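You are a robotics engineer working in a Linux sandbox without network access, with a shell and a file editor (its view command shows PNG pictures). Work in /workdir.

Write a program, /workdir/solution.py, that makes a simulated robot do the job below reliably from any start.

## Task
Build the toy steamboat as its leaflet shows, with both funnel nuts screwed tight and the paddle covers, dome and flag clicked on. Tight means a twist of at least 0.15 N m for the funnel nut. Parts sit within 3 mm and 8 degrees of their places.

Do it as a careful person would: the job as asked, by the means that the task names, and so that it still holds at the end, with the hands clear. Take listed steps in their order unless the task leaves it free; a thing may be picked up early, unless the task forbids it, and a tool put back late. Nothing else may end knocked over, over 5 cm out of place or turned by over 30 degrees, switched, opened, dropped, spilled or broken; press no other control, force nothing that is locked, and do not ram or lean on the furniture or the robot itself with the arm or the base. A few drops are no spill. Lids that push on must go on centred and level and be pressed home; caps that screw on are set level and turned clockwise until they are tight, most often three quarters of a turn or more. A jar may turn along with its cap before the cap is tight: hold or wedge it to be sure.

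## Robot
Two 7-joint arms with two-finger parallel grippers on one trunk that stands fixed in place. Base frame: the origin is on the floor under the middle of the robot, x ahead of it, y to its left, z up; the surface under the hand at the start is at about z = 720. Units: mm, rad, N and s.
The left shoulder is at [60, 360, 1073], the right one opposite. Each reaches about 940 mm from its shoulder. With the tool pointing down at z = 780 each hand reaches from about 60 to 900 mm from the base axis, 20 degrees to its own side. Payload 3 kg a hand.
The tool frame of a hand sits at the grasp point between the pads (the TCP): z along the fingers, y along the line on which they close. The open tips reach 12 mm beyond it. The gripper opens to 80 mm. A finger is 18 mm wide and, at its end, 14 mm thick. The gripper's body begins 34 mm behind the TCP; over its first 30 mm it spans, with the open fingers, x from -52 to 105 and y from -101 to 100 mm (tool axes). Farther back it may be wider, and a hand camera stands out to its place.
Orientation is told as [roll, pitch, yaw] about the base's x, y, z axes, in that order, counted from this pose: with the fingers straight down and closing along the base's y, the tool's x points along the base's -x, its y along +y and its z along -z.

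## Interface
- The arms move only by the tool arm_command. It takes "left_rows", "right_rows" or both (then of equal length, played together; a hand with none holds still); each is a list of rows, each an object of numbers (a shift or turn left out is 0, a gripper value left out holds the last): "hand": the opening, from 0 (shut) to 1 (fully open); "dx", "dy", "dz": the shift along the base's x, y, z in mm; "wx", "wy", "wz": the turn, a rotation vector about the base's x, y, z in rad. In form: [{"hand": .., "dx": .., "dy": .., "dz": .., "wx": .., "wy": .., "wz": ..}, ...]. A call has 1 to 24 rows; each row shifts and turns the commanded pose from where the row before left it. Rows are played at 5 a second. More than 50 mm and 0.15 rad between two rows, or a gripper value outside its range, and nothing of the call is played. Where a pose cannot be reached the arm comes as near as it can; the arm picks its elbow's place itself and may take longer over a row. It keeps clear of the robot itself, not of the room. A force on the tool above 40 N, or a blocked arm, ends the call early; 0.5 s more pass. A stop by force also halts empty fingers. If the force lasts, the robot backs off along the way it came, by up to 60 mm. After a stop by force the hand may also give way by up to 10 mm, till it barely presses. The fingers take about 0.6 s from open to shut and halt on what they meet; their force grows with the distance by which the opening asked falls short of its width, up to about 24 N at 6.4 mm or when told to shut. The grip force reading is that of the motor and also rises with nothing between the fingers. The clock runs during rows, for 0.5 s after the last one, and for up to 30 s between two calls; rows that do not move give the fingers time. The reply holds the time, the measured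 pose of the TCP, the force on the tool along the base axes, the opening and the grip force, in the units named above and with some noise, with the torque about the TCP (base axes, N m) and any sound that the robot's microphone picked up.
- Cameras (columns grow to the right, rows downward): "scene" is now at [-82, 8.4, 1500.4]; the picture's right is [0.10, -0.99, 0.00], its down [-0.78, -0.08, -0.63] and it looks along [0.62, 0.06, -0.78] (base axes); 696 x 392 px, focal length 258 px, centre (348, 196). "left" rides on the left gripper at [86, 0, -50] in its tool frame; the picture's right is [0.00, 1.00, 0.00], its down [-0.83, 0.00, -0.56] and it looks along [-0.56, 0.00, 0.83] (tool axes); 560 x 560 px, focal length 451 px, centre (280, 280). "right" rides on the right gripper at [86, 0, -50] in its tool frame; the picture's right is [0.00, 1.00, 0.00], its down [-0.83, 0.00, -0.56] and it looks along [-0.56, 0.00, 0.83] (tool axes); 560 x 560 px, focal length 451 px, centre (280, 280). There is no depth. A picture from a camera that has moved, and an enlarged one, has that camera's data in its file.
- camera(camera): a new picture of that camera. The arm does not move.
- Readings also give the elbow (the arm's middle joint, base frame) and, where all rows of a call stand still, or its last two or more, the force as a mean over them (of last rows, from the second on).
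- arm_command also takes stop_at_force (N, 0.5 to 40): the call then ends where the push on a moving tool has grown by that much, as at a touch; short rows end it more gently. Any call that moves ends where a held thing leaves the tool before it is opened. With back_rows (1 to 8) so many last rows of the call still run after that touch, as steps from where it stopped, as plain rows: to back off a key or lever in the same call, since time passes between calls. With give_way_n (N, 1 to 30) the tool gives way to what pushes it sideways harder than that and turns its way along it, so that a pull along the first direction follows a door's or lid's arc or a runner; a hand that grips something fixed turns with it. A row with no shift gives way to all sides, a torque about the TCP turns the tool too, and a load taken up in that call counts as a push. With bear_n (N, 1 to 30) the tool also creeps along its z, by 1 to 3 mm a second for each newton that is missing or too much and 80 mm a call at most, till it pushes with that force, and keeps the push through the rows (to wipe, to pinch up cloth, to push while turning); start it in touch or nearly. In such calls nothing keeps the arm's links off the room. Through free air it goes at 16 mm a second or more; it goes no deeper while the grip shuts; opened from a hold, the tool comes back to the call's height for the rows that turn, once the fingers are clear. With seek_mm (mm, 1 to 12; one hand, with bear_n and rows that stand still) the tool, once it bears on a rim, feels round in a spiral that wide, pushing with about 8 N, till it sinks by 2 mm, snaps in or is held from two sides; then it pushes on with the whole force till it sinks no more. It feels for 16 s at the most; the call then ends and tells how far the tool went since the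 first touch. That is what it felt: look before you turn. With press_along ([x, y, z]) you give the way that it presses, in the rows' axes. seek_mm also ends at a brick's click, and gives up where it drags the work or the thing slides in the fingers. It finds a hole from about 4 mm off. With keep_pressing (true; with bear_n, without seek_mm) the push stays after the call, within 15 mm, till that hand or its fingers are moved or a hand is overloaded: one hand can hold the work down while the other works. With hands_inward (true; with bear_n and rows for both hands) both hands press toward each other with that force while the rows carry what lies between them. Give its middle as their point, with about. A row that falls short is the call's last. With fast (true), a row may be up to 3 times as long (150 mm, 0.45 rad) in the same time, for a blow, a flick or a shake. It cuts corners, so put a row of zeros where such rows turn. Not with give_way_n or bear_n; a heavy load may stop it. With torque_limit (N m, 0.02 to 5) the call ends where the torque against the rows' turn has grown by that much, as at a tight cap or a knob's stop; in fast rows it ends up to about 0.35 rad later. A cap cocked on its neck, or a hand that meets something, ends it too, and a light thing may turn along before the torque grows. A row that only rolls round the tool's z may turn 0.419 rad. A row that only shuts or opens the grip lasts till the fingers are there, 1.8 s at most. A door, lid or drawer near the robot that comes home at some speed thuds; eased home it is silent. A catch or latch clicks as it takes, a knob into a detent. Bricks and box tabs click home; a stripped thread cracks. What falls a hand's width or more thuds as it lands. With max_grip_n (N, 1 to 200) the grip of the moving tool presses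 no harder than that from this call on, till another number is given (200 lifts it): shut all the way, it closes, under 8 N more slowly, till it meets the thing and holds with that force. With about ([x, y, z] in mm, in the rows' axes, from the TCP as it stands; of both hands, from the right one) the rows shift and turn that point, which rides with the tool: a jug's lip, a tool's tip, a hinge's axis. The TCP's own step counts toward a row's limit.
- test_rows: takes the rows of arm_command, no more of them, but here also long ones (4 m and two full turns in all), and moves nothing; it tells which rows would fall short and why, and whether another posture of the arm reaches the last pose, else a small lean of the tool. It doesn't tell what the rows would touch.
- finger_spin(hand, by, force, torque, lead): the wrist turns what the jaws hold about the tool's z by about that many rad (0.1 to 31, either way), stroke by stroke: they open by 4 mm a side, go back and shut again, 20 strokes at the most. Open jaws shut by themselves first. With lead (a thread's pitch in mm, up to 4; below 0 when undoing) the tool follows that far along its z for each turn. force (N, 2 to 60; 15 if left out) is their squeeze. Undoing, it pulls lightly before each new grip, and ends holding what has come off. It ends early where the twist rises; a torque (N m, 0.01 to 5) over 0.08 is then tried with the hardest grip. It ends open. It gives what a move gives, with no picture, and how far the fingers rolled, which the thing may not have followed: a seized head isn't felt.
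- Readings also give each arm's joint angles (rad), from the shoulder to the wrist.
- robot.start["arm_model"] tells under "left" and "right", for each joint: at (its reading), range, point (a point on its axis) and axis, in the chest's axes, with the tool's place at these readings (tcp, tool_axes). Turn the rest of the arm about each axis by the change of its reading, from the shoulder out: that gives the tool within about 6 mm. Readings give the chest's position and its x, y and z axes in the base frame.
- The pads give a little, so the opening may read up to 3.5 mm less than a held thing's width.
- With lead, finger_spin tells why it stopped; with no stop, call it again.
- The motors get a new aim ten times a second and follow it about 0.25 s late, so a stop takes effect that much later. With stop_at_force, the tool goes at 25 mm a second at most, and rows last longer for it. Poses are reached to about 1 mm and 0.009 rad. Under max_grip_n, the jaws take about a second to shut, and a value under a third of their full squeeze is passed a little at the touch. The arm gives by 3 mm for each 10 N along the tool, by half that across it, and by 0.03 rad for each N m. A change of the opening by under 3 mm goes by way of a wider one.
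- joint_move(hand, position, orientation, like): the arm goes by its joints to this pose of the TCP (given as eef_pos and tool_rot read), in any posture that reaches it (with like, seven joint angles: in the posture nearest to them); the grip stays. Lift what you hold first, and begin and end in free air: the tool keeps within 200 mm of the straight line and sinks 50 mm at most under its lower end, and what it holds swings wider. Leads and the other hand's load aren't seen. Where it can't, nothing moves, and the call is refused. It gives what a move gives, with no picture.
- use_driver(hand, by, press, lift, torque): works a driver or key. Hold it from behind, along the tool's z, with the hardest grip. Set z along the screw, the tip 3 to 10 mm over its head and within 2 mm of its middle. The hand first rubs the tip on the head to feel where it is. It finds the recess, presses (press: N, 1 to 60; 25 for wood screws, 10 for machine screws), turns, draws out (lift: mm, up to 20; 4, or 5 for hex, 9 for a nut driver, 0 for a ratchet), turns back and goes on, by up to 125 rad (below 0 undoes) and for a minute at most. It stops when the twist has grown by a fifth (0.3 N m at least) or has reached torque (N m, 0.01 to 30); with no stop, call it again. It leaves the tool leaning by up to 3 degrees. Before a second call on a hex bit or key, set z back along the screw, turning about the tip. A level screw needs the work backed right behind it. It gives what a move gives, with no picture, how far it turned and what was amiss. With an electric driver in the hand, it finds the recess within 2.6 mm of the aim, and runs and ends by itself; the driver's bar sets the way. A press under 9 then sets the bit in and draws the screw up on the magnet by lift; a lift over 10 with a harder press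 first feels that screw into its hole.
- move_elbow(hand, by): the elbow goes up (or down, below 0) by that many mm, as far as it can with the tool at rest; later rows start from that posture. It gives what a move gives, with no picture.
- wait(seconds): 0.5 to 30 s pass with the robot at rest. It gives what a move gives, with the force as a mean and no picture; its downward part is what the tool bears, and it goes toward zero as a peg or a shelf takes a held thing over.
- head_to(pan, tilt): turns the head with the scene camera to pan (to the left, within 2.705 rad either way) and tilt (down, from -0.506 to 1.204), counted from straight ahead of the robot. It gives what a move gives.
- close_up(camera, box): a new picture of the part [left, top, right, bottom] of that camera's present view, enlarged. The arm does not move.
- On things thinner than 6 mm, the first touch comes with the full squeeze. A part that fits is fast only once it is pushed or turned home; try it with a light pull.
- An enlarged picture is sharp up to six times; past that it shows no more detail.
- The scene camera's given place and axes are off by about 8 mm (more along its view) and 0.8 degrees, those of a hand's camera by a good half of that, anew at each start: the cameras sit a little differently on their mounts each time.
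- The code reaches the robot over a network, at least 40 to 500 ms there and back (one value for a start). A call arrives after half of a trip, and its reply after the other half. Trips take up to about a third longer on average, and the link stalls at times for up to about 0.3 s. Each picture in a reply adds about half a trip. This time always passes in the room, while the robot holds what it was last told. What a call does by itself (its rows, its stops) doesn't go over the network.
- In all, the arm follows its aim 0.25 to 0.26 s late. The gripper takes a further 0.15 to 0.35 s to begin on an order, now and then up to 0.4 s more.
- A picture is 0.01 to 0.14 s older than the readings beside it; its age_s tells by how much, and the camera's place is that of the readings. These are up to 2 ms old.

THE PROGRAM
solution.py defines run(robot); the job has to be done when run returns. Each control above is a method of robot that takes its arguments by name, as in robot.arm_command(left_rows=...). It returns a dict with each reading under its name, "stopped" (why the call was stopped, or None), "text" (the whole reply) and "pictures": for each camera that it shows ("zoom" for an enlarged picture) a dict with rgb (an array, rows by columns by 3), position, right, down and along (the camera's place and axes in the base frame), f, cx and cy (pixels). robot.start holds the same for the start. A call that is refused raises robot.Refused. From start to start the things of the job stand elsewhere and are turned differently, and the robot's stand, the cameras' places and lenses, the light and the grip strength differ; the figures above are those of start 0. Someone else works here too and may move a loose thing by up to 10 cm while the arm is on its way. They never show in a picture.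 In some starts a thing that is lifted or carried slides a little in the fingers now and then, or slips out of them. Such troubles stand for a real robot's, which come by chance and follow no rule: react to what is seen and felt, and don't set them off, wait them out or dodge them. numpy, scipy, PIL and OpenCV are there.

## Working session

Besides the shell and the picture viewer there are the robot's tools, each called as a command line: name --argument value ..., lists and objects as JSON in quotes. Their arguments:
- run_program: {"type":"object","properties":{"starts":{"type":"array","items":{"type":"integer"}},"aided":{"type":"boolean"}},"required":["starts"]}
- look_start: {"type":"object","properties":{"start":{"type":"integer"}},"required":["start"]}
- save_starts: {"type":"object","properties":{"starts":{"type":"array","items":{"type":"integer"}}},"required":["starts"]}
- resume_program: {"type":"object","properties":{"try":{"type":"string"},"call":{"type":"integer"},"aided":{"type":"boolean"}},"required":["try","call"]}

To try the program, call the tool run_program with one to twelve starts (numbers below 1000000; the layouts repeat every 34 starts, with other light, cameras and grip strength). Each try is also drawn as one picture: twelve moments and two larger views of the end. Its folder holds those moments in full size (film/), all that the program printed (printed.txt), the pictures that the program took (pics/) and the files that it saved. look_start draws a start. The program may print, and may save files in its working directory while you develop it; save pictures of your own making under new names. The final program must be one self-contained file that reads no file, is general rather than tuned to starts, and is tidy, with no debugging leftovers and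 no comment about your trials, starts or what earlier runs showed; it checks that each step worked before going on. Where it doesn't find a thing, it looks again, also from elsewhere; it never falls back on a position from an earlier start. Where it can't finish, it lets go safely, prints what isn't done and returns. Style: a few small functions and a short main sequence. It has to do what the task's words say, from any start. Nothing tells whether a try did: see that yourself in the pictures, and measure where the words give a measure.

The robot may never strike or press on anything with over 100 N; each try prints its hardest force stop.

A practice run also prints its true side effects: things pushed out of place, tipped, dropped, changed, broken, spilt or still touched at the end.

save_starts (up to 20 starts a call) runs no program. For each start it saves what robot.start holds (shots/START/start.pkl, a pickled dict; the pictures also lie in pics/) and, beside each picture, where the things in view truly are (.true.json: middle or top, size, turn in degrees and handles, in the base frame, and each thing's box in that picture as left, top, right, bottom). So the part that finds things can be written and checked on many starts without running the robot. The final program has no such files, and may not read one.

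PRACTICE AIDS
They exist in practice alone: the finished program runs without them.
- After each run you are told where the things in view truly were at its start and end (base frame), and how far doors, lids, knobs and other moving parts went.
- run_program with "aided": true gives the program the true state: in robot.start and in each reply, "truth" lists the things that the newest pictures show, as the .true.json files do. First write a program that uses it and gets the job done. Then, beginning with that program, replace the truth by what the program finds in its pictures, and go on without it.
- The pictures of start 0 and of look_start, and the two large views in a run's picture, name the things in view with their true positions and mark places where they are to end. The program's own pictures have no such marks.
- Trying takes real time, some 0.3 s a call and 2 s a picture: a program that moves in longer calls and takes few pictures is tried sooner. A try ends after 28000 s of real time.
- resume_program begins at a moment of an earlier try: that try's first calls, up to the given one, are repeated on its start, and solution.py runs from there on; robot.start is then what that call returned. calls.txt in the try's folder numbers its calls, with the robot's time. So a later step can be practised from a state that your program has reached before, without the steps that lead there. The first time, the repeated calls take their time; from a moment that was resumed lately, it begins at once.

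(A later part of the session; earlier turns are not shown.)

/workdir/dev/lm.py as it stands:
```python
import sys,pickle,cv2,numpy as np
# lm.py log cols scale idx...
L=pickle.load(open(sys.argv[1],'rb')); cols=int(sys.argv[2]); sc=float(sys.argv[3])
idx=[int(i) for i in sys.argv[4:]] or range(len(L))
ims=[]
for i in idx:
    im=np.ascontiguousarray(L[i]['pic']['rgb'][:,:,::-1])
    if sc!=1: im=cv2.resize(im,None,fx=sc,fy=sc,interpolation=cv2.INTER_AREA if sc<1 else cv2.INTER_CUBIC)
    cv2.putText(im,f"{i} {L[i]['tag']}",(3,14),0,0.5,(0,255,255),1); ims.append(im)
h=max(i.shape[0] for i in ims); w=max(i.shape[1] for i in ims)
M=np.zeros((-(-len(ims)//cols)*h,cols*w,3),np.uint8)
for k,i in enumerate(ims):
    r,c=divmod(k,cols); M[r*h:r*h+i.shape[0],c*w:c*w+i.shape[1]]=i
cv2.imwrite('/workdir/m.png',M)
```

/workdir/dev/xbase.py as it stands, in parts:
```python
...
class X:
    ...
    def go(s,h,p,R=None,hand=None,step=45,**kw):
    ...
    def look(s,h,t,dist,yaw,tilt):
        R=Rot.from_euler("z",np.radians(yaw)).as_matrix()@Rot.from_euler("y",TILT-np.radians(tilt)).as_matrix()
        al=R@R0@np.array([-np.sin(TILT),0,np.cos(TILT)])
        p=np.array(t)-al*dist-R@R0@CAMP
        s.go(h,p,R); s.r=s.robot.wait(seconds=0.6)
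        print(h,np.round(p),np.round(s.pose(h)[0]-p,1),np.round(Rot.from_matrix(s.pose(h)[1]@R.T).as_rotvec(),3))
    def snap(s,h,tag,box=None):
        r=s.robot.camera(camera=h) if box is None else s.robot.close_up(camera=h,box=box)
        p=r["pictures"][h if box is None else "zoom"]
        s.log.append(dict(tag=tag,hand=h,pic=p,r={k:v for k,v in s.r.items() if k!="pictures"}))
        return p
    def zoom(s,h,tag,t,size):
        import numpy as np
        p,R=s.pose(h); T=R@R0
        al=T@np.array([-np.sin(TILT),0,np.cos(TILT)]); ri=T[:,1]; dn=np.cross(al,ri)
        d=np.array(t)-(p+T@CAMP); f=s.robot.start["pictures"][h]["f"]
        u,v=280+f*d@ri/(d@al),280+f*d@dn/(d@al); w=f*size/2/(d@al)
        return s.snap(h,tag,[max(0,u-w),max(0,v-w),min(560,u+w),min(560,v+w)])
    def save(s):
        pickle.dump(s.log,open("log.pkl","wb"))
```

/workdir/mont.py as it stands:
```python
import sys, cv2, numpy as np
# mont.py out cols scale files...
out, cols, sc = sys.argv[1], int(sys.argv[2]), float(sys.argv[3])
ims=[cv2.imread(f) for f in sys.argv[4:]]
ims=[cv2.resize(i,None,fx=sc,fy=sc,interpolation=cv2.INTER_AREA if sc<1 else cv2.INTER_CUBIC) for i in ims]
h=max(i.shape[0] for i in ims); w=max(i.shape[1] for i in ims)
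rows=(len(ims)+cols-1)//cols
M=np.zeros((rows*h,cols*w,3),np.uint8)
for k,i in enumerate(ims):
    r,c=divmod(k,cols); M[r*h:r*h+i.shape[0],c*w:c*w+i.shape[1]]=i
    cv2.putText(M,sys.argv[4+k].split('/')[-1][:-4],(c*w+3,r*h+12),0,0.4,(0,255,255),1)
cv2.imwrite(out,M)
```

```bash
cd /workdir; cat > dev/ba.py <<'EOF'
import sys,pickle,cv2,numpy as np
np.set_printoptions(suppress=True,precision=4,linewidth=200)
from scipy.spatial.transform import Rotation as Rot
from scipy.optimize import least_squares
L=pickle.load(open(sys.argv[1],'rb'))
L=[l for l in L if l['pic']['f']<600]
sift=cv2.SIFT_create(contrastThreshold=0.02,enable_precise_upscale=True)
mask=np.full((560,560),255,np.uint8); mask[415:,:120]=0; mask[415:,415:]=0
F=[]
for l in L:
    g=cv2.cvtColor(l['pic']['rgb'],cv2.COLOR_RGB2GRAY); k,d=sift.detectAndCompute(g,mask)
    F.append((np.array([x.pt for x in k]),d))
def cam(l,c):
    p=l['pic']; A=np.array([p['right'],p['down'],p['along']]).T
    u,_,v=np.linalg.svd(A); A=u@v
    return p['position']+A@c[:3], A@Rot.from_rotvec(c[3:6]).as_matrix()
def rays(l,c,uv,e=None):
    o,A=cam(l,c); p=l['pic']
    if e is not None: o=o+e[:3]; A=Rot.from_rotvec(e[3:]).as_matrix()@A
    x=(uv+0.5-[p['cx'],p['cy']])/(p['f']*(1+c[6])); x=x*(1+c[7]*(x**2).sum(1,keepdims=True))
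    d=np.c_[x,np.ones(len(x))]@A.T
    return o,d/np.linalg.norm(d,axis=1,keepdims=True)
M=[]
bf=cv2.BFMatcher()
for i in range(len(L)):
    for j in range(i):
        m=[a for a,b in bf.knnMatch(F[i][1],F[j][1],k=2) if a.distance<0.7*b.distance]
        if len(m)<15: continue
        a,b=F[i][0][[a.queryIdx for a in m]],F[j][0][[a.trainIdx for a in m]]
        H,k=cv2.findHomography(a,b,cv2.RANSAC,1.5); k=k.ravel()>0
        if k.sum()>20: M.append([i,j,a[k][:60],b[k][:60]])
print(len(M))
def res(x,lst=False,E=None):
    C={'right':x[:8],'left':x[8:16]}; out=[]
    n=np.array([1,x[16],x[17]]); P=np.array([x[18],0,720])
    for i,j,a,b in M:
        Q=[]
        for k,uv in ((i,a),(j,b)):
            o,d=rays(L[k],C[L[k]['hand']],uv,None if E is None else E[k]); Q.append(o+d*(((P-o)@n)/(d@n))[:,None])
        out.append((Q[0]-Q[1]))
    return out if lst else np.concatenate(out).ravel()
x=np.zeros(19); x[17]=-1; x[18]=750
sc=np.r_[np.tile([1,1,1,.01,.01,.01,.01,.01],2),.01,.01,1]
for mode in (0,1,2):
  fr=np.ones(19,bool)
  if mode<1: fr[[6,14]]=False
  if mode<2: fr[[7,15]]=False
  def f(y):
      z=x.copy(); z[fr]=y; return res(z)
  for th in ((30,3,.5) if mode==0 else (.5,)):
    x[fr]=least_squares(f,x[fr],loss='cauchy',f_scale=th,x_scale=sc[fr],max_nfev=15).x
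  r=res(x); print(len(r),np.median(abs(r)),'\n',x[:8],'\n',x[8:16],x[16:])
  if mode==0: np.save(sys.argv[1]+'.cal.npy',x)
  print('pair median offsets',np.percentile([np.linalg.norm(np.median(r,axis=0)) for r in res(x,True)],[10,50,90]))
EOF
time python3 dev/ba.py runs/005_start0/log.pkl
```

```text
202
32262 0.24540339348004636 
 [ 4.0985 -3.3093 -5.3075  0.0007 -0.0005 -0.0041  0.      0.    ] 
 [ 1.8927  4.7837  3.8169  0.0005 -0.0039  0.0048  0.      0.    ] [ -0.0203  -0.5797 754.5019]
pair median offsets [0.1532 0.3805 0.867 ]
32262 0.23733527460568382 
 [ 4.1496 -3.3505 -5.7815  0.0004 -0.0006 -0.004   0.0012  0.    ] 
 [ 1.8885  5.4292  6.3694  0.0025 -0.004   0.0047 -0.0088  0.    ] [ -0.0194  -0.5761 754.7526]
pair median offsets [0.1472 0.3681 0.897 ]
32262 0.21720171080868056 
 [ 3.8794 -3.3141 -3.0133  0.0007  0.0002 -0.0038 -0.0042  0.0167] 
 [ 2.0311  5.4251  1.9951  0.0024 -0.0044  0.0042 -0.0016 -0.0197] [ -0.0195  -0.5758 755.0441]
pair median offsets [0.1389 0.3392 0.9875]
real	1m22.195s
user	1m31.227s
sys	0m1.099s
```

```bash
cd /workdir; python3 - <<'EOF'
import json,numpy as np
def bp(f,u,v,z):
    p=json.load(open(f)); d=np.array(p['along'])+np.array(p['right'])*(u-p['cx'])/p['f']+np.array(p['down'])*(v-p['cy'])/p['f']
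    o=np.array(p['position']); return (o+d*(z-o[2])/d[2]).round()
f='runs/003_start0/pics/008_zoom.png'[:-3]+'json'
print('ballast',bp(f,255,283,740),'dome',bp(f,328,298,735),'flag',bp(f,433,330,730),'white',bp(f,487,298,725))
f='runs/003_start0/pics/006_zoom.json'
print('cover',bp(f,247,196,732),bp(f,340,160,741))
EOF
cat dev/xbase.py > solution.py; cat >> solution.py <<'EOF'
def run(robot):
    x=X(robot)
    x.go("left",[450,480,1050])
    def part(h,name,t,size,views):
        for yaw,tilt in views:
            x.look(h,t,200,yaw,tilt); x.zoom(h,name,t,size)
    V=((0,20),(70,62))
    part("right","ballast",[431,-114,740],60,V)
    part("right","dome",[418,-190,737],80,V)
    part("right","flag",[392,-282,730],80,V+((160,62),))
    part("right","white",[445,-342,725],60,V)
    part("right","nut",[374,-126,733],60,V)
    part("right","duck",[790,-192,741],70,((0,25),(15,60),(60,45)))
    part("right","mast",[680,-190,768],110,((0,35),(30,62)))
    part("right","roof",[411,60,741],140,((0,20),(30,62)))
    part("right","cabin",[495,65,743],140,((0,20),(30,58)))
    x.go("right",[450,-300,1000],np.eye(3))
    V=((0,20),(-70,62))
    part("left","funnel",[394,456,737],60,V)
    part("left","cover",[482,415,732],120,V+((-140,62),))
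    part("left","wheel",[420,306,759],100,((0,10),(0,62),(-90,50)))
    part("left","house",[359,284,748],80,V)
    part("left","nut",[479,186,736],60,((0,20),(-90,55)))
    x.go("left",[450,300,1000],np.eye(3))
    x.go("right",[480,-100,1050],np.eye(3),hand=0.5)
    x.look("left",[480,-100,1090],330,-90,85); x.snap("left","gripper"); x.zoom("left","fingers",[480,-100,1060],100)
    x.go("right",[480,-100,1050],Rot.from_euler("z",np.pi/2).as_matrix()); x.snap("left","gripper"); x.zoom("left","fingers",[480,-100,1060],120)
    x.save()
EOF
```

```text
ballast [ 441. -136.  740.] dome [ 434. -208.  735.] flag [ 411. -307.  730.] white [ 457. -368.  725.]
cover [504. 402. 732.] [557. 312. 741.]
```

run_program --starts '[0]'

```text
start 0: the program crashed; ended at 134 s after 104 calls; force stops 0; side effects: none; picture: runs/006_start0/film.png
truly, at the start (base frame, mm): ballast weight middle [431.0, -114.0, 740.0], turned -81.0 degrees; steamboat cabin middle [495.0, 65.0, 743.0], turned -88.0 degrees; cabin roof middle [411.0, 60.0, 741.0], turned -90.0 degrees; steamboat funnel middle [361.0, 150.0, 737.0], turned 162.0 degrees; paddle wheel middle [500.0, 306.0, 759.0], turned -90.0 degrees; steamboat funnel middle [394.0, 456.0, 737.0], turned 0.0 degrees; paddle wheel middle [420.0, 306.0, 759.0], turned -90.0 degrees; steamboat wheelhouse middle [359.0, 284.0, 748.0], turned -77.0 degrees; steamboat mast middle [680.0, -190.0, 768.0], turned -90.0 degrees; orange lifebuoy middle [420.0, -26.0, 734.0], turned 83.0 degrees; white lifebuoy middle [445.0, -342.0, 725.0], turned -175.0 degrees; purple lifebuoy middle [566.0, -305.0, 725.0], turned 128.0 degrees; duck captain middle [790.0, -192.0, 741.0], turned 107.0 degrees; funnel nut middle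 [479.0, 186.0, 736.0], turned -76.0 degrees; paddle cover middle [554.0, 333.0, 741.0], turned -86.0 degrees; funnel nut middle [374.0, -126.0, 733.0], turned -131.0 degrees
truly, at the end (base frame, mm): ballast weight middle [431.0, -114.0, 740.0], turned -81.0 degrees; steamboat cabin middle [495.0, 65.0, 743.0], turned -88.0 degrees; cabin roof middle [411.0, 60.0, 741.0], turned -90.0 degrees; steamboat funnel middle [361.0, 150.0, 737.0], turned 162.0 degrees; paddle wheel middle [500.0, 306.0, 759.0], turned -90.0 degrees; steamboat funnel middle [394.0, 456.0, 737.0], turned 0.0 degrees; paddle wheel middle [420.0, 306.0, 759.0], turned -90.0 degrees; steamboat wheelhouse middle [359.0, 284.0, 748.0], turned -77.0 degrees; steamboat mast middle [680.0, -190.0, 768.0], turned -90.0 degrees; orange lifebuoy middle [420.0, -26.0, 734.0], turned 83.0 degrees; white lifebuoy middle [445.0, -342.0, 725.0], turned -175.0 degrees; purple lifebuoy middle [566.0, -305.0, 725.0], turned 128.0 degrees; duck captain middle [790.0, -192.0, 741.0], turned 107.0 degrees; funnel nut middle [479.0, 186.0, 736.0], turned -76.0 degrees; paddle cover middle [554.0, 333.0, 741.0], turned -86.0 degrees; funnel nut middle [374.0, -126.0, 733.0], turned -131.0 degrees
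004]
right [ 719. -211.  833.] [ 1.5 -0.6  0.4] [-0.001  0.002  0.   ]
right [ 766. -233.  849.] [-0.3  0.1 -0.8] [-0.     0.002  0.002]
right [ 652. -190.  883.] [ 0.7  0.4 -0.5] [-0.002  0.002 -0.   ]
right [ 613. -229.  858.] [-0.4  1.2  1.5] [-0.001 -0.003  0.002]
right [414.  60. 859.] [ 0.8 -1.2 -1. ] [ 0.005 -0.005 -0.004]
right [344.  21. 831.] [-0.9 -0.8  0.4] [-0.007 -0.    -0.003]
right [498.  65. 861.] [-0.3 -0.8 -0.7] [0.002 0.    0.003]
right [434.  30. 838.] [-0.1  0.5  0.3] [ 0.003  0.002 -0.005]
left [397. 456. 855.] [-0.4  0.3  1.1] [ 0.003 -0.002  0.004]
left [368. 529. 827.] [ 1.5 -0.  -0.4] [-0.002  0.001 -0.006]
left [485. 415. 850.] [-0.8  0.7  0.4] [0.003 0.    0.001]
left [456. 488. 822.] [ 0.2 -1.2  0. ] [ 0.003 -0.003 -0.001]
left [541. 465. 822.] [-0.   1.3 -0.5] [ 0.002  0.004 -0.001]
left [443. 306. 875.] [0.5 0.  0.9] [-0.003  0.001 -0.001]
left [343. 306. 849.] [12.2 -0.8  2.7] [-0.     0.113  0.007]
left [420. 363. 863.] [-3.3 -2.  -2.3] [-0.003 -0.009  0.046]
left [362. 284. 866.] [44.1 63.3 -3.9] [-0.337 -0.377 -1.236]
left [333. 357. 838.] [ 0.4 -0.5 -0.3] [-0.001  0.002 -0.002]
left [482. 186. 854.] [-88.7 101.2 -10.4] [-0.268 -0.384 -0.691]
left [479. 252. 835.] [-0.2  0.1 -0. ] [0.002 0.001 0.003]
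left [ 480.  136. 1154.] [ -11.4  126.4 -264. ] [0.553 0.179 0.416]
Traceback (most recent call last):
  File "solution.py", line 67, in run
    x.look("left",[480,-100,1090],330,-90,85); x.snap("left","gripper"); x.zoom("left","fingers",[480,-100,1060],100)
                                                                         ~~~~~~^^^^^^^^^^^^^^^^^^^^^^^^^^^^^^^^^^^^^^
  File "solution.py", line 39, in zoom
    return s.snap(h,tag,[max(0,u-w),max(0,v-w),min(560,u+w),min(560,v+w)])
           ~~~~~~^^^^^^^^^^^^^^^^^^^^^^^^^^^^^^^^^^^^^^^^^^^^^^^^^^^^^^^^^
  File "solution.py", line 29, in snap
    r=s.robot.camera(camera=h) if box is None else s.robot.close_up(camera=h,box=box)
                                                   ~~~~~~~~~~~~~~~~^^^^^^^^^^^^^^^^^^
Refused: 862.0398364166351 is not a number from 0 to 560
```

```bash
cd /workdir/runs/006_start0; ls pics | grep png | tr '\n' ' '; head -20 printed.txt; cd pics; python3 ../../../mont.py /workdir/m.png 4 0.7 $(ls *_zoom.png | head -16)
```

```text
000_left.png 000_right.png 000_scene.png 004_zoom.png 008_zoom.png 012_zoom.png 015_zoom.png 019_zoom.png 023_zoom.png 026_zoom.png 030_zoom.png 034_zoom.png 037_zoom.png 041_zoom.png 045_zoom.png 048_zoom.png 052_zoom.png 055_zoom.png 059_zoom.png 063_zoom.png 066_zoom.png 070_zoom.png 073_zoom.png 078_zoom.png 082_zoom.png 086_zoom.png 089_zoom.png 093_zoom.png 097_zoom.png 100_zoom.png 104_zoom.png 107_zoom.png 110_zoom.png 114_zoom.png 117_zoom.png 123_left.png right [ 434. -114.  858.] [ 0.4 -1.3  0.3] [ 0.002  0.    -0.001]
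right [ 405. -187.  830.] [-0.1  0.8  0. ] [-0.003 -0.001  0.002]
right [ 421. -190.  855.] [ 0.3  0.2 -0.4] [-0.    -0.004 -0.002]
right [ 392. -263.  827.] [-1.5  0.1  0.2] [-0.003 -0.003  0.   ]
right [ 395. -282.  848.] [ 0.5 -0.4 -0.9] [ 0.002  0.    -0.004]
right [ 366. -355.  820.] [-0.7 -0.4  0.6] [ 0.002 -0.005 -0.002]
right [ 465. -308.  820.] [ 0.1  0.1 -0.4] [-0.001 -0.004  0.001]
right [ 448. -342.  843.] [ 0.6  0.1 -1.4] [-0.     0.002  0.003]
right [ 419. -415.  815.] [-0.6 -0.2  0.4] [0.006 0.002 0.002]
right [ 377. -126.  851.] [ 0.4 -0.7  0.5] [-0.007 -0.002  0.002]
right [ 348. -199.  823.] [-1.   0.7 -0.5] [-0.004  0.003  0.001]
right [ 782. -192.  859.] [-0.8  0.4  0.9] [-0.    -0.004 -0.004]
right [ 719. -211.  833.] [ 1.5 -0.6  0.4] [-0.001  0.002  0.   ]
right [ 766. -233.  849.] [-0.3  0.1 -0.8] [-0.     0.002  0.002]
right [ 652. -190.  883.] [ 0.7  0.4 -0.5] [-0.002  0.002 -0.   ]
right [ 613. -229.  858.] [-0.4  1.2  1.5] [-0.001 -0.003  0.002]
right [414.  60. 859.] [ 0.8 -1.2 -1. ] [ 0.005 -0.005 -0.004]
right [344.  21. 831.] [-0.9 -0.8  0.4] [-0.007 -0.    -0.003]
right [498.  65. 861.] [-0.3 -0.8 -0.7] [0.002 0.    0.003]
right [434.  30. 838.] [-0.1  0.5  0.3] [ 0.003  0.002 -0.005]
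```

View /workdir/m.png

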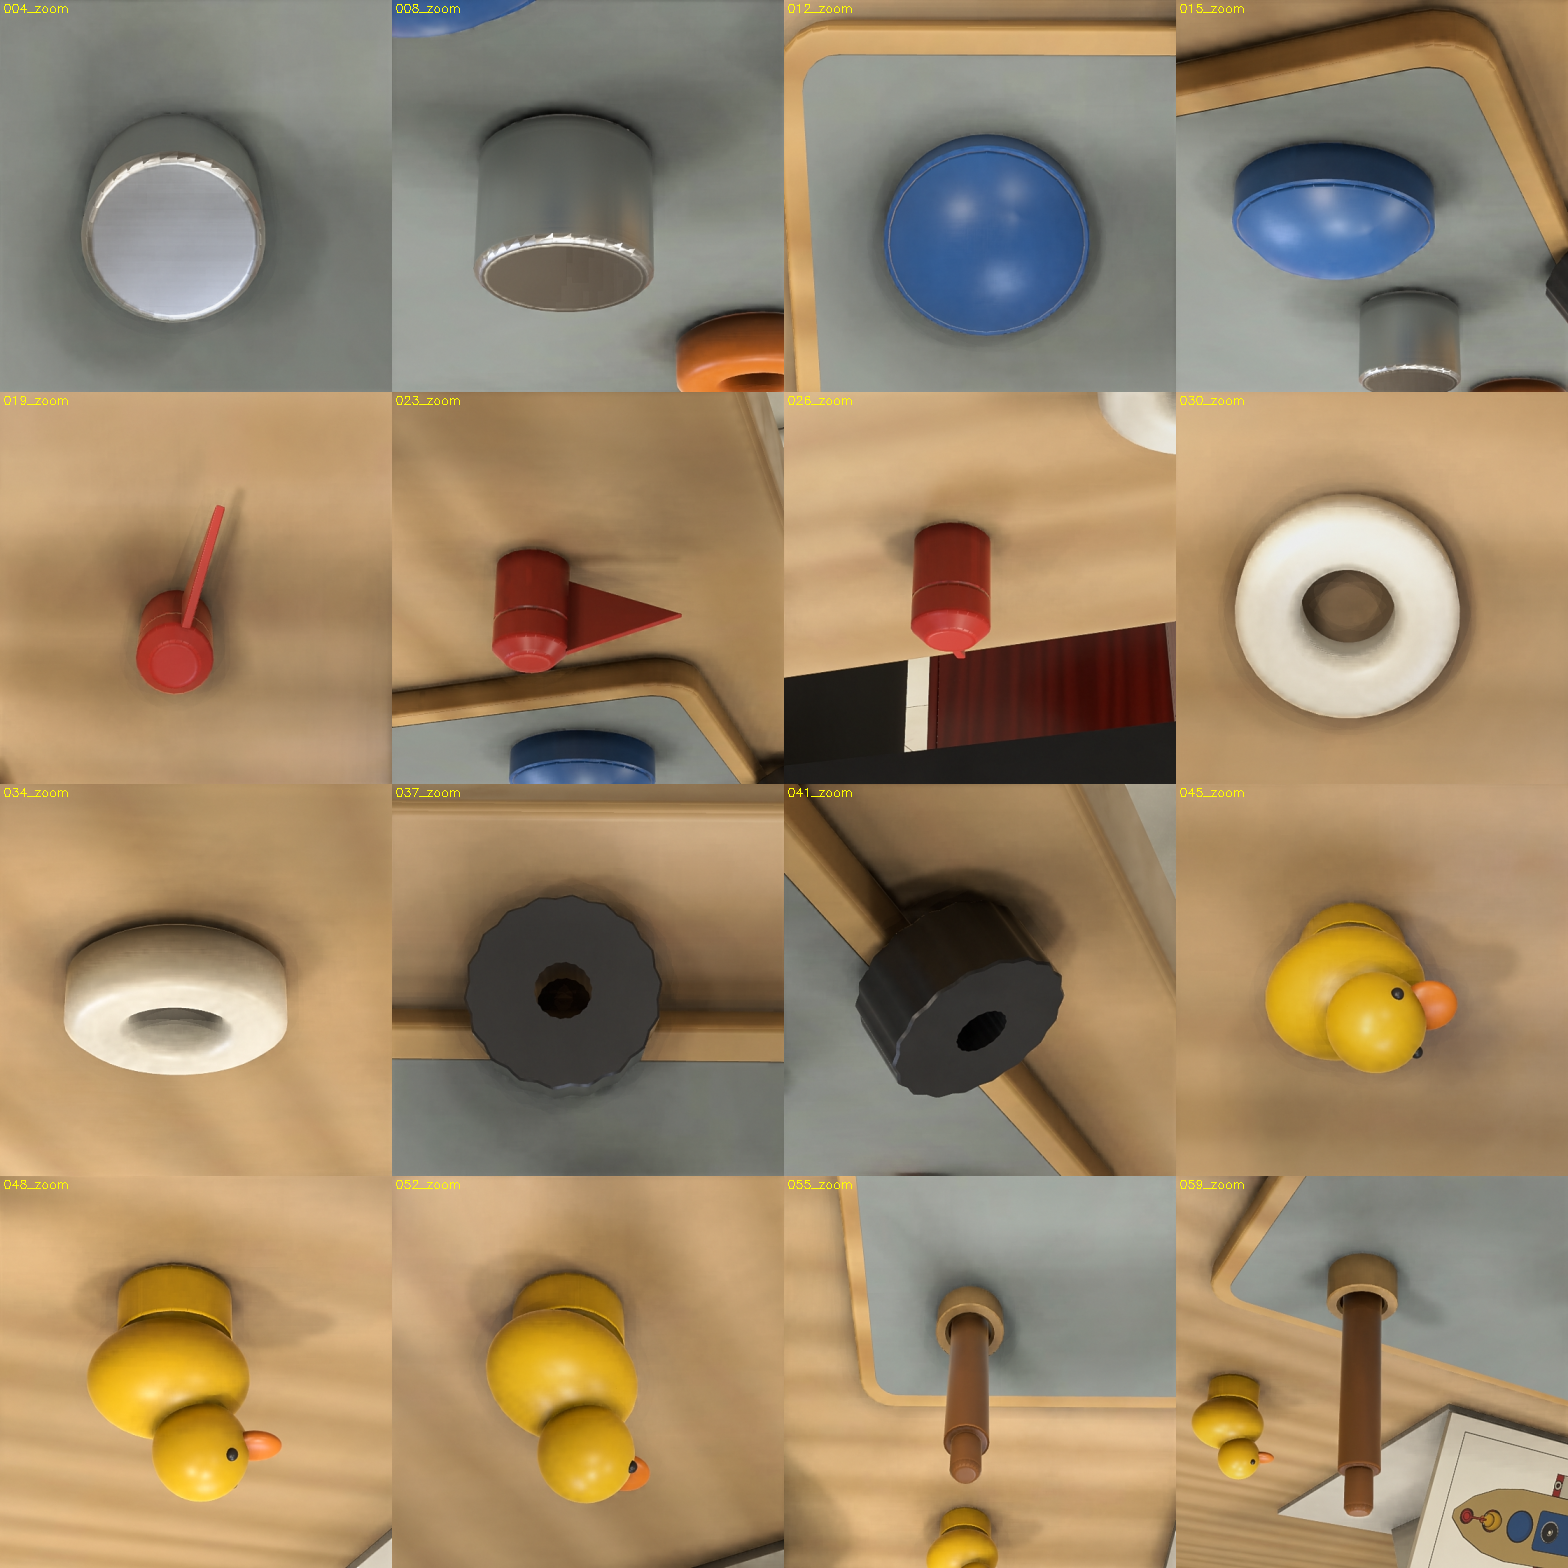

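```bash
cd /workdir/runs/006_start0/pics; python3 ../../../mont.py /workdir/m.png 4 0.7 $(ls *_zoom.png | tail -16)
```

```text
(no output)
```

View /workdir/m.png

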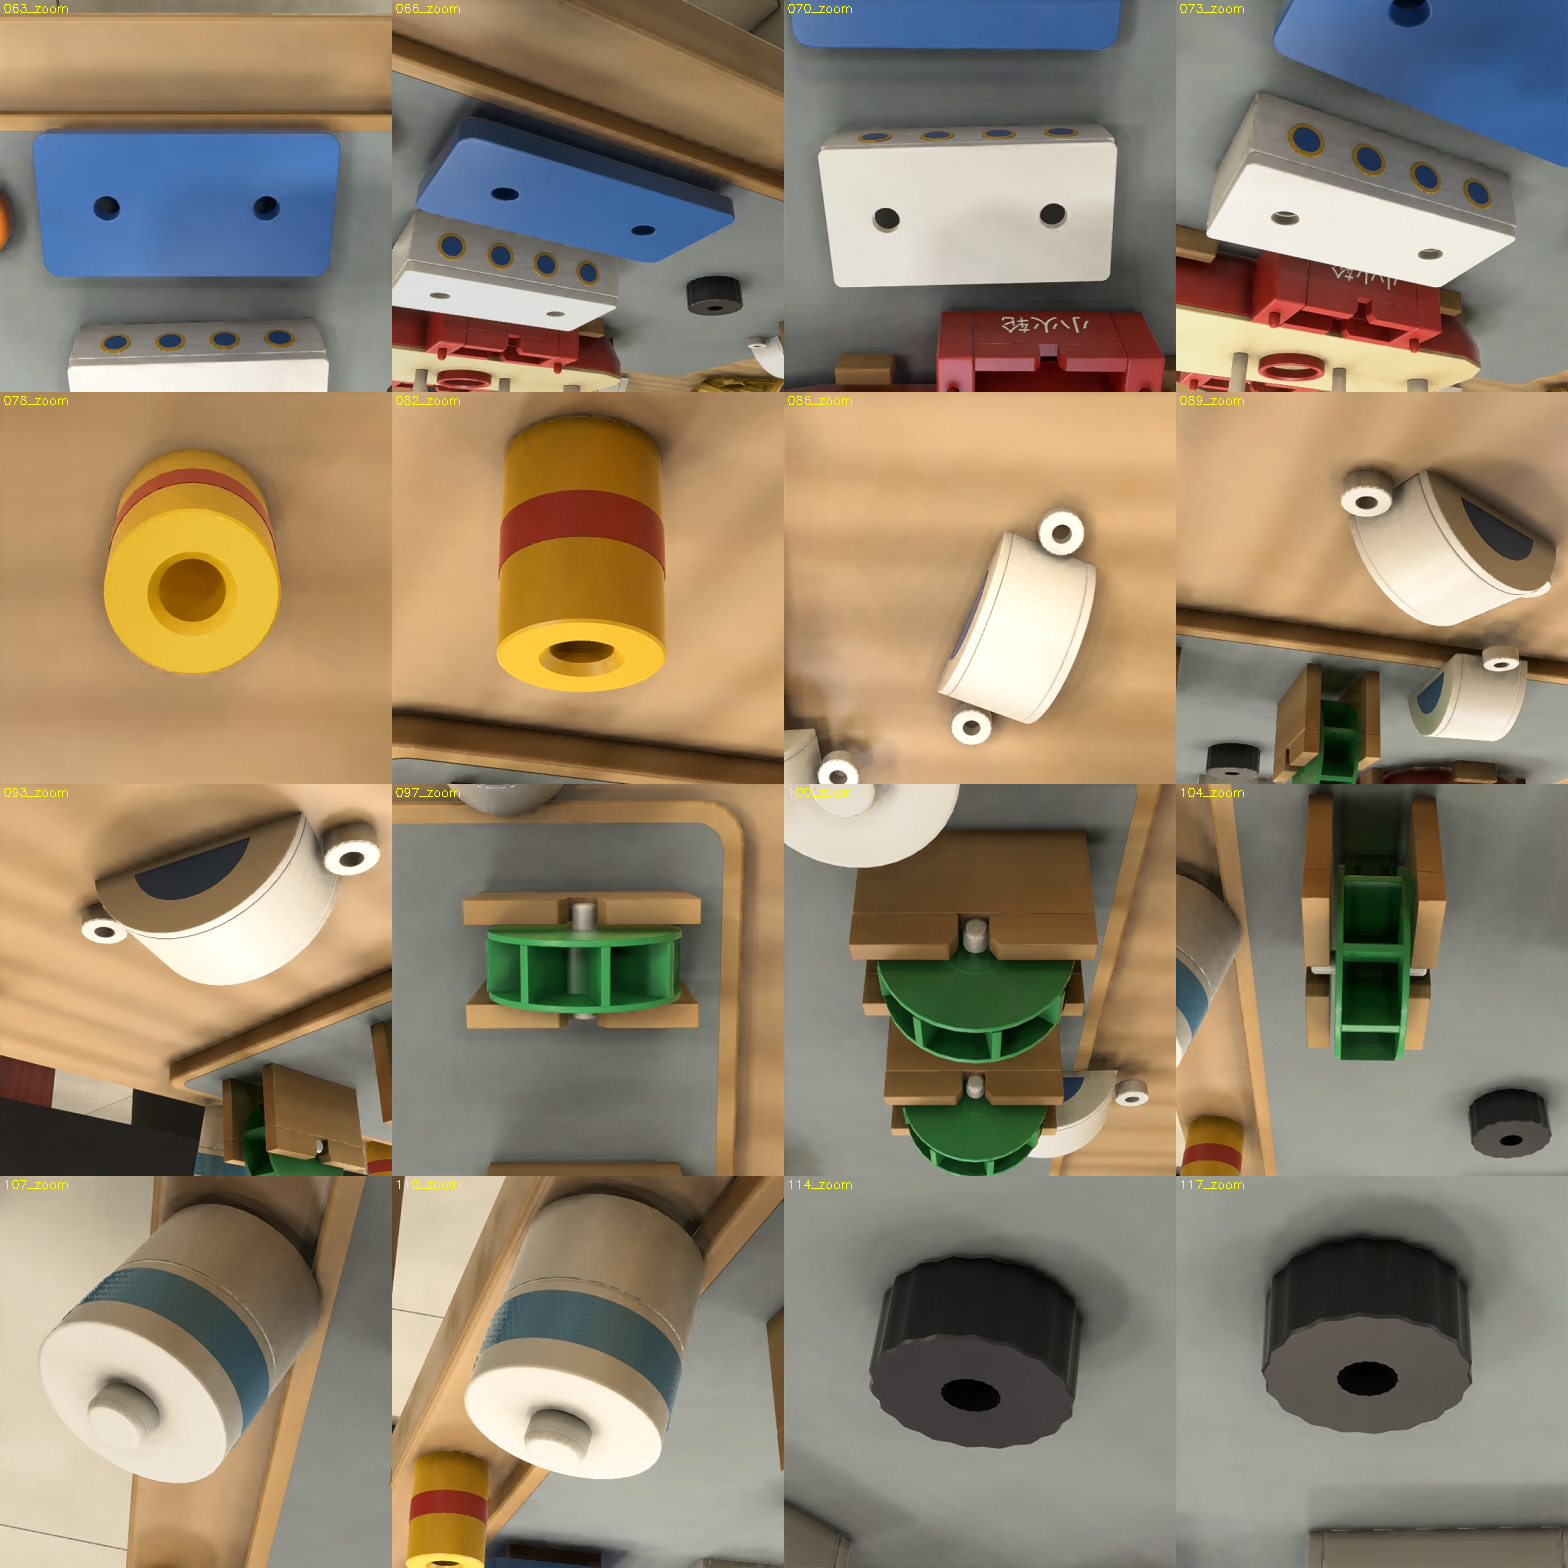

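```bash
cd /workdir
cat > dev/eng.py <<'EOF'
import cv2
import numpy as np
from scipy.spatial.transform import Rotation

def turn(axis, degrees):
    return Rotation.from_rotvec(np.radians(degrees) * np.eye(3)["xyz".index(axis)]).as_matrix()

def pose(p=(0, 0, 0), R=np.eye(3)):
    T = np.eye(4)
    T[:3, :3], T[:3, 3] = R, p
    return T

def apply(T, points):
    return np.asarray(points, float) @ T[:3, :3].T + T[:3, 3]

def nudge(x):
    return pose(x[:3], Rotation.from_rotvec(x[3:]).as_matrix())

def unit(v):
    return v / (np.linalg.norm(v, axis=-1, keepdims=True) + 1e-12)

inv = np.linalg.inv

def loft(rings, paints):
    """Triangles and their paints between successive closed rings of points."""
    paints = [paints] * len(rings) if isinstance(paints, str) else paints
    faces, colours = [], []
    for a, b, paint in zip(rings, rings[1:], paints):
        a2, b2 = np.roll(a, -1, 0), np.roll(b, -1, 0)
        faces += [np.stack([a, a2, b2], 1), np.stack([a, b2, b], 1)]
        colours += [paint] * 2 * len(a)
    return np.concatenate(faces), np.array(colours)

def lathe(profile, paints, at=(0, 0, 0), n=28):
    a = np.arange(n) * 2 * np.pi / n
    k = 2 / (1 + np.cos(np.pi / n))
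    return loft([np.c_[k * r * np.cos(a), k * r * np.sin(a), np.full(n, z)] + at for r, z in profile], paints)

def prism(outline, z0, z1, paint):
    outline = np.array(outline, float)
    middle = outline * 0 + outline.mean(0)
    return loft([np.c_[o, np.full(len(o), z)] for o, z in ((middle, z0), (outline, z0), (outline, z1), (middle, z1))], paint)

def box(x0, x1, y0, y1, z0, z1, paint):
    return prism([(x0, y0), (x1, y0), (x1, y1), (x0, y1)], z0, z1, paint)

def ball(centre, radii, paint, n=20):
    a = np.linspace(0, np.pi, n // 2 + 1)
    faces, colours = lathe(list(zip(np.sin(a), -np.cos(a))), paint, n=n)
    return faces * radii + centre, colours

def moved(piece, T):
    return apply(T, piece[0]), piece[1]

class Shape:
    def __init__(self, *pieces):
        faces, paints, edges = [], [], []
        for tri, paint in pieces:
            keep = np.linalg.norm(np.cross(tri[:, 1] - tri[:, 0], tri[:, 2] - tri[:, 0]), axis=1) > 1e-6
            owner = {}
            for i, t in enumerate(np.round(tri[keep], 4) + 0.0, len(faces)):
                for k in range(3):
                    a, b = tuple(t[k]), tuple(t[k - 2])
                    if (b, a) in owner:
                        edges.append((a, b, i, owner[b, a]))
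                    owner[a, b] = i
            faces += list(tri[keep])
            paints += list(paint[keep])
        self.faces, self.paints = np.array(faces), np.array(paints)
        cross = np.cross(self.faces[:, 1] - self.faces[:, 0], self.faces[:, 2] - self.faces[:, 0])
        self.normals, self.areas = unit(cross), np.linalg.norm(cross, axis=1) / 2
        self.ends = np.array([e[:2] for e in edges])
        self.sides = np.array([e[2:] for e in edges])
        i, j = self.sides.T
        self.sharp = ((self.normals[i] * self.normals[j]).sum(1) < 0.75) | (self.paints[i] != self.paints[j])
        self.points = np.unique(self.faces.reshape(-1, 3).round(3), axis=0)

    def facing(self, eye):
        return ((eye - self.faces[:, 0]) * self.normals).sum(1) > 0

    def hides(self, eye, points):
        """Which points the shape hides from the eye (both in the shape's frame)."""
        front = self.facing(eye)
        tri, rays = (self.faces[front] - eye).astype(np.float32), (points - eye).astype(np.float32)
        inside = True
        for k in range(3):
            inside = inside & (rays @ np.cross(tri[:, k - 2], tri[:, k]).T >= 0)
        i, j = np.nonzero(inside)
        normals = self.normals[front][j]
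        share = (tri[j, 0] * normals).sum(1) / (rays[i] * normals).sum(1)
        hidden = np.zeros(len(points), bool)
        hidden[i[(1 - share) * np.linalg.norm(rays[i], axis=1) > 0.8]] = True
        return hidden

    def outline(self, eye, count):
        """Points on the visible edges, with the edges' directions."""
        a, b = self.facing(eye)[self.sides].T
        ends = self.ends[(a != b) | (self.sharp & a)]
        way = ends[:, 1] - ends[:, 0]
        length = np.linalg.norm(np.cross(way, unit(ends[:, 0] - eye)), axis=1) + 1e-9
        along = (np.arange(count) + 0.5) / count * length.sum()
        k = np.searchsorted(np.cumsum(length), along)
        points = ends[k, 1] - way[k] * ((np.cumsum(length)[k] - along) / length[k])[:, None]
        seen = ~self.hides(eye, points)
        return points[seen], unit(way[k][seen])

class View:
    def __init__(self, picture, mount=np.eye(4)):
        axes = np.array([picture["right"], picture["down"], picture["along"]]).T
        self.told = pose(picture["position"], Rotation.from_matrix(axes).as_matrix())
        self.T = self.told @ mount
        self.f, self.centre = picture["f"], np.array([picture["cx"], picture["cy"]]) - 0.5
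        self.rgb = picture["rgb"]
        self.size = np.array(self.rgb.shape[1::-1])
        self.blockers = []
        self.slopes = {}

    def pixel(self, points):
        q = apply(inv(self.T), points)
        return q[..., :2] / np.maximum(q[..., 2:], 1) * self.f + self.centre

    def ground(self, pixel, z):
        ray = self.T[:3, :3] @ np.append((np.asarray(pixel) - self.centre) / self.f, 1)
        return self.T[:3, 3] + ray * (z - self.T[2, 3]) / ray[2]

    def scale(self, point):
        return self.f / max(apply(inv(self.T), point)[2], 1)

    def slope(self, blur):
        if blur not in self.slopes:
            image = cv2.GaussianBlur(np.sqrt(self.rgb.astype(np.float32) * 255), (0, 0), blur)
            self.slopes[blur] = [cv2.Sobel(image, -1, 1 - k, k, scale=blur / 8) for k in (0, 1)]
        return self.slopes[blur]

    def sees(self, points):
        uv = self.pixel(points)
        seen = ((uv > 2) & (uv < self.size - 3)).all(1)
        for shape, T in self.blockers:
            seen &= ~shape.hides(apply(inv(T), self.T[:3, 3]), apply(inv(T), points))
        return seen

    def outline(self, shape, T, count):
        points, ways = shape.outline(apply(inv(T), self.T[:3, 3]), count)
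        seen = self.sees(apply(T, points))
        points, ways = points[seen], ways[seen]
        uv = self.pixel(apply(T, points))
        across = unit(self.pixel(apply(T, points + 0.1 * ways)) - uv)[:, ::-1] * [1, -1]
        return points, uv, across

    def edges(self, uv, across, reach):
        """Offsets and strengths of the three best picture edges across each outline point."""
        steps = np.arange(-int(reach) - 2, int(reach) + 3)
        at = (uv[:, None] + steps[None, :, None] * across[:, None]).astype(np.float32)
        gx, gy = (cv2.remap(g, at, None, cv2.INTER_LINEAR) for g in self.slope(1.2))
        nx, ny = across.T[:, :, None, None]
        power = np.linalg.norm(gx * nx + gy * ny, axis=2)
        clean = np.maximum(power - 1.5 * np.linalg.norm(gx * ny - gy * nx, axis=2), 0)[:, 1:-1]
        a, b, c = power[:, :-2], power[:, 1:-1], power[:, 2:]
        strength = clean ** 2 / (clean ** 2 + 2.0 ** 2) * ((b > a) & (b >= c))
        offset = steps[1:-1] + np.clip((c - a) / (2 * (2 * b - a - c) + 1e-6), -1, 1)
        best = np.argsort(-strength, 1)[:, :4]
        return np.take_along_axis(offset, best, 1), np.take_along_axis(strength, best, 1)

def match(offset, strength, shift, width):
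    """Weights and mean gaps between shifted outline points and the edges near them."""
    gap = offset - shift[:, None]
    near = strength * np.exp(-0.5 * (gap / width) ** 2)
    total = near.sum(1) + 1e-9
    return total / (total + 0.25), (near * gap).sum(1) / total
EOF
cat > dev/meas.py <<'EOF'
import sys,pickle,json,glob
sys.path.insert(0,'/workdir/dev')
from eng import *
np.set_printoptions(suppress=True,precision=2,linewidth=200)
def loadpic(f):
    p=json.load(open(f[:-4]+'.json')); p['rgb']=cv2.imread(f)[:,:,::-1].copy(); return p
def gfit(build,x,views,reaches=(3,1.5,.8,.5),free=None,count=500,step=None,camf=None):
    """generic fit. build(x)->(shape,T) with fixed topology"""
    x=np.array(x,float); free=np.arange(len(x)) if free is None else np.array(free)
    for reach in reaches:
        sh,T=build(x); rows=[]
        P=[build(x+np.eye(len(x))[k]*1e-2) for k in free]
        for v in views:
            pts,uv,ac=v.outline(sh,T,count)
            if len(pts)<5: continue
            # locate on edges
            a,b=sh.ends[:,0],sh.ends[:,1]; w=b-a
            t=np.clip(((pts[:,None]-a)*w).sum(2)/(w*w).sum(1),0,1); d=np.linalg.norm(a+t[...,None]*w-pts[:,None],axis=2); k=d.argmin(1); t=t[np.arange(len(k)),k][:,None]
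            base=v.pixel(apply(T,a[k]+t*w[k]))
            J=np.stack([((v.pixel(apply(T2,s2.ends[k,0]*(1-t)+t*s2.ends[k,1]))-base)*ac).sum(1)/1e-2 for s2,T2 in P],1)
            s=v.scale(apply(T,pts.mean(0)))
            o,st=v.edges(uv,ac,max(2.5*reach*s,2)); rows.append((J/s,o/s,st,np.full(len(J),1/s)))
        J,o,st,px=(np.concatenate(z) for z in zip(*rows)); dx=np.zeros(len(free))
        for wd in np.geomspace(reach,reach/2.5,8):
            w,g=match(o,st,J@dx,np.maximum(wd,.7*px)[:,None]); dx+=np.linalg.solve((J.T*w)@J+.05*np.eye(len(dx)),J.T@(w*g))
        x[free]+=dx
    return x,(w.mean(),np.sqrt((w*g*g).sum()/w.sum()))
def draw(v,items,count=900,crop=None,size=None):
    im=v.rgb[:,:,::-1].copy(); U=[v.outline(sh,T,count)[1] for sh,T in items]; U=np.concatenate(U); k=1; o=np.zeros(2)
    if crop and len(U):
        c=(U.max(0)+U.min(0))/2; h=(U.max(0)-U.min(0)).max()/2*crop; o=c-h; k=size/(2*h)
        im=cv2.warpAffine(im,np.array([[k,0,-k*o[0]],[0,k,-k*o[1]]]),(size,size),flags=cv2.INTER_CUBIC)
    for u in (U-o)*k: cv2.circle(im,tuple(np.round(u*8).astype(int)),6,(0,255,0),-1,cv2.LINE_AA,3)
    return im
def mont(ims,cols,out='/workdir/m.png'):
    h=max(i.shape[0] for i in ims); w=max(i.shape[1] for i in ims)
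    M=np.zeros((-(-len(ims)//cols)*h,cols*w,3),np.uint8)
    for k,i in enumerate(ims):
        r,c=divmod(k,cols); M[r*h:r*h+i.shape[0],c*w:c*w+i.shape[1]]=i
    cv2.imwrite(out,M)
CAL={'right':nudge(np.array([4.1,-3.3,-5.3,.0007,-.0005,-.0041])),'left':nudge(np.array([1.9,4.8,3.8,.0005,-.0039,.0048]))}
def tri(pairs):
    A=np.zeros((3,3)); b=np.zeros(3)
    for v,u in pairs:
        o=v.T[:3,3]; d=unit(v.ground(u,0)-o); M=np.eye(3)-np.outer(d,d); A+=M; b+=M@o
    return np.linalg.solve(A,b)
EOF
cat > dev/t1.py <<'EOF'
from meas import *
L=pickle.load(open('/workdir/runs/005_start0/log.pkl','rb'))
V=[View(l['pic'],CAL[l['hand']]) for l in L]
a,b,c=V[4],V[16],V[40]
P={'mast top':((95,274),(848,105),(1237,315)),'duck ring':((153,270),(848,166),(1283,296)),'house top':((218,282),(848,234),(1340,299)),'ring':((333,269),(848,344),(1447,260)),
'stud1':((298,343),(850,325),(1410,371)),'stud2':((395,342),(849,421),(1503,357)),'post':((459,295),(847,467),(1581,275)),'peg fwd near':((285,186),(934,297),(1363,211)),'peg aft near':((393,185),(933,388),(1479,182)),
'peg fwd far':((286,336),(761,297),(1397,313)),'box corner':((276,163),(954,288),(1346,189)),'box corner2':((406,161),(953,396),(1485,160))}
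for n,(p,q,r) in P.items(): print(n,tri([(a,p),(b,(q[0]-560,q[1])),(c,(r[0]-1120,r[1]))]))
EOF
cd dev; python3 t1.py
```

```text
mast top [629.3  -77.11 774.99]
duck ring [629.47 -36.42 767.21]
house top [629.88  13.32 781.21]
ring [628.81  96.01 767.42]
stud1 [629.45  67.   845.6 ]
stud2 [629.5  124.48 845.38]
post [629.59 177.56 799.33]
peg fwd near [564.18  60.23 766.84]
peg aft near [563.71 130.92 767.56]
peg fwd far [687.32  53.68 772.82]
box corner [549.08  54.66 761.86]
box corner2 [548.14 136.99 768.07]
```

```bash
cd /workdir/dev; cat > t2.py <<'EOF'
from meas import *
L=pickle.load(open('/workdir/runs/005_start0/log.pkl','rb'))
V=[View(l['pic'],CAL[l['hand']]) for l in L]
TH=pose((629.5,96,762),turn('z',-90))
def ortho(v,z,x0,x1,y0,y1,k):
    X,Y=np.meshgrid(np.arange(x0,x1,1/k),np.arange(y1,y0,-1/k))
    uv=v.pixel(apply(TH,np.dstack([X,Y,X*0+z]))).astype(np.float32)
    im=cv2.remap(v.rgb[:,:,::-1].copy(),uv,None,cv2.INTER_CUBIC)
    for x in range(int(np.ceil(x0/10)*10),x1,10):
        cv2.line(im,(int((x-x0)*k),0),(int((x-x0)*k),8),(0,0,0)); cv2.putText(im,str(x),(int((x-x0)*k)-8,20),0,.35,(0,0,0))
    for y in range(int(np.ceil(y0/10)*10),y1,10):
        cv2.line(im,(0,int((y1-y)*k)),(8,int((y1-y)*k)),(0,0,0)); cv2.putText(im,str(y),(10,int((y1-y)*k)+4),0,.35,(0,0,0))
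    return im
mont([ortho(V[16],0,-110,200,-90,90,5)],1)
im=cv2.imread('/workdir/m.png'); z=np.hstack([V[k].rgb[:,:,::-1] for k in (18,6)]+[V[14].rgb[:,:430,::-1]])
cv2.imwrite('/workdir/m.png',np.vstack([im,z]))
EOF
python3 t2.py
```

```text
(no output)
```

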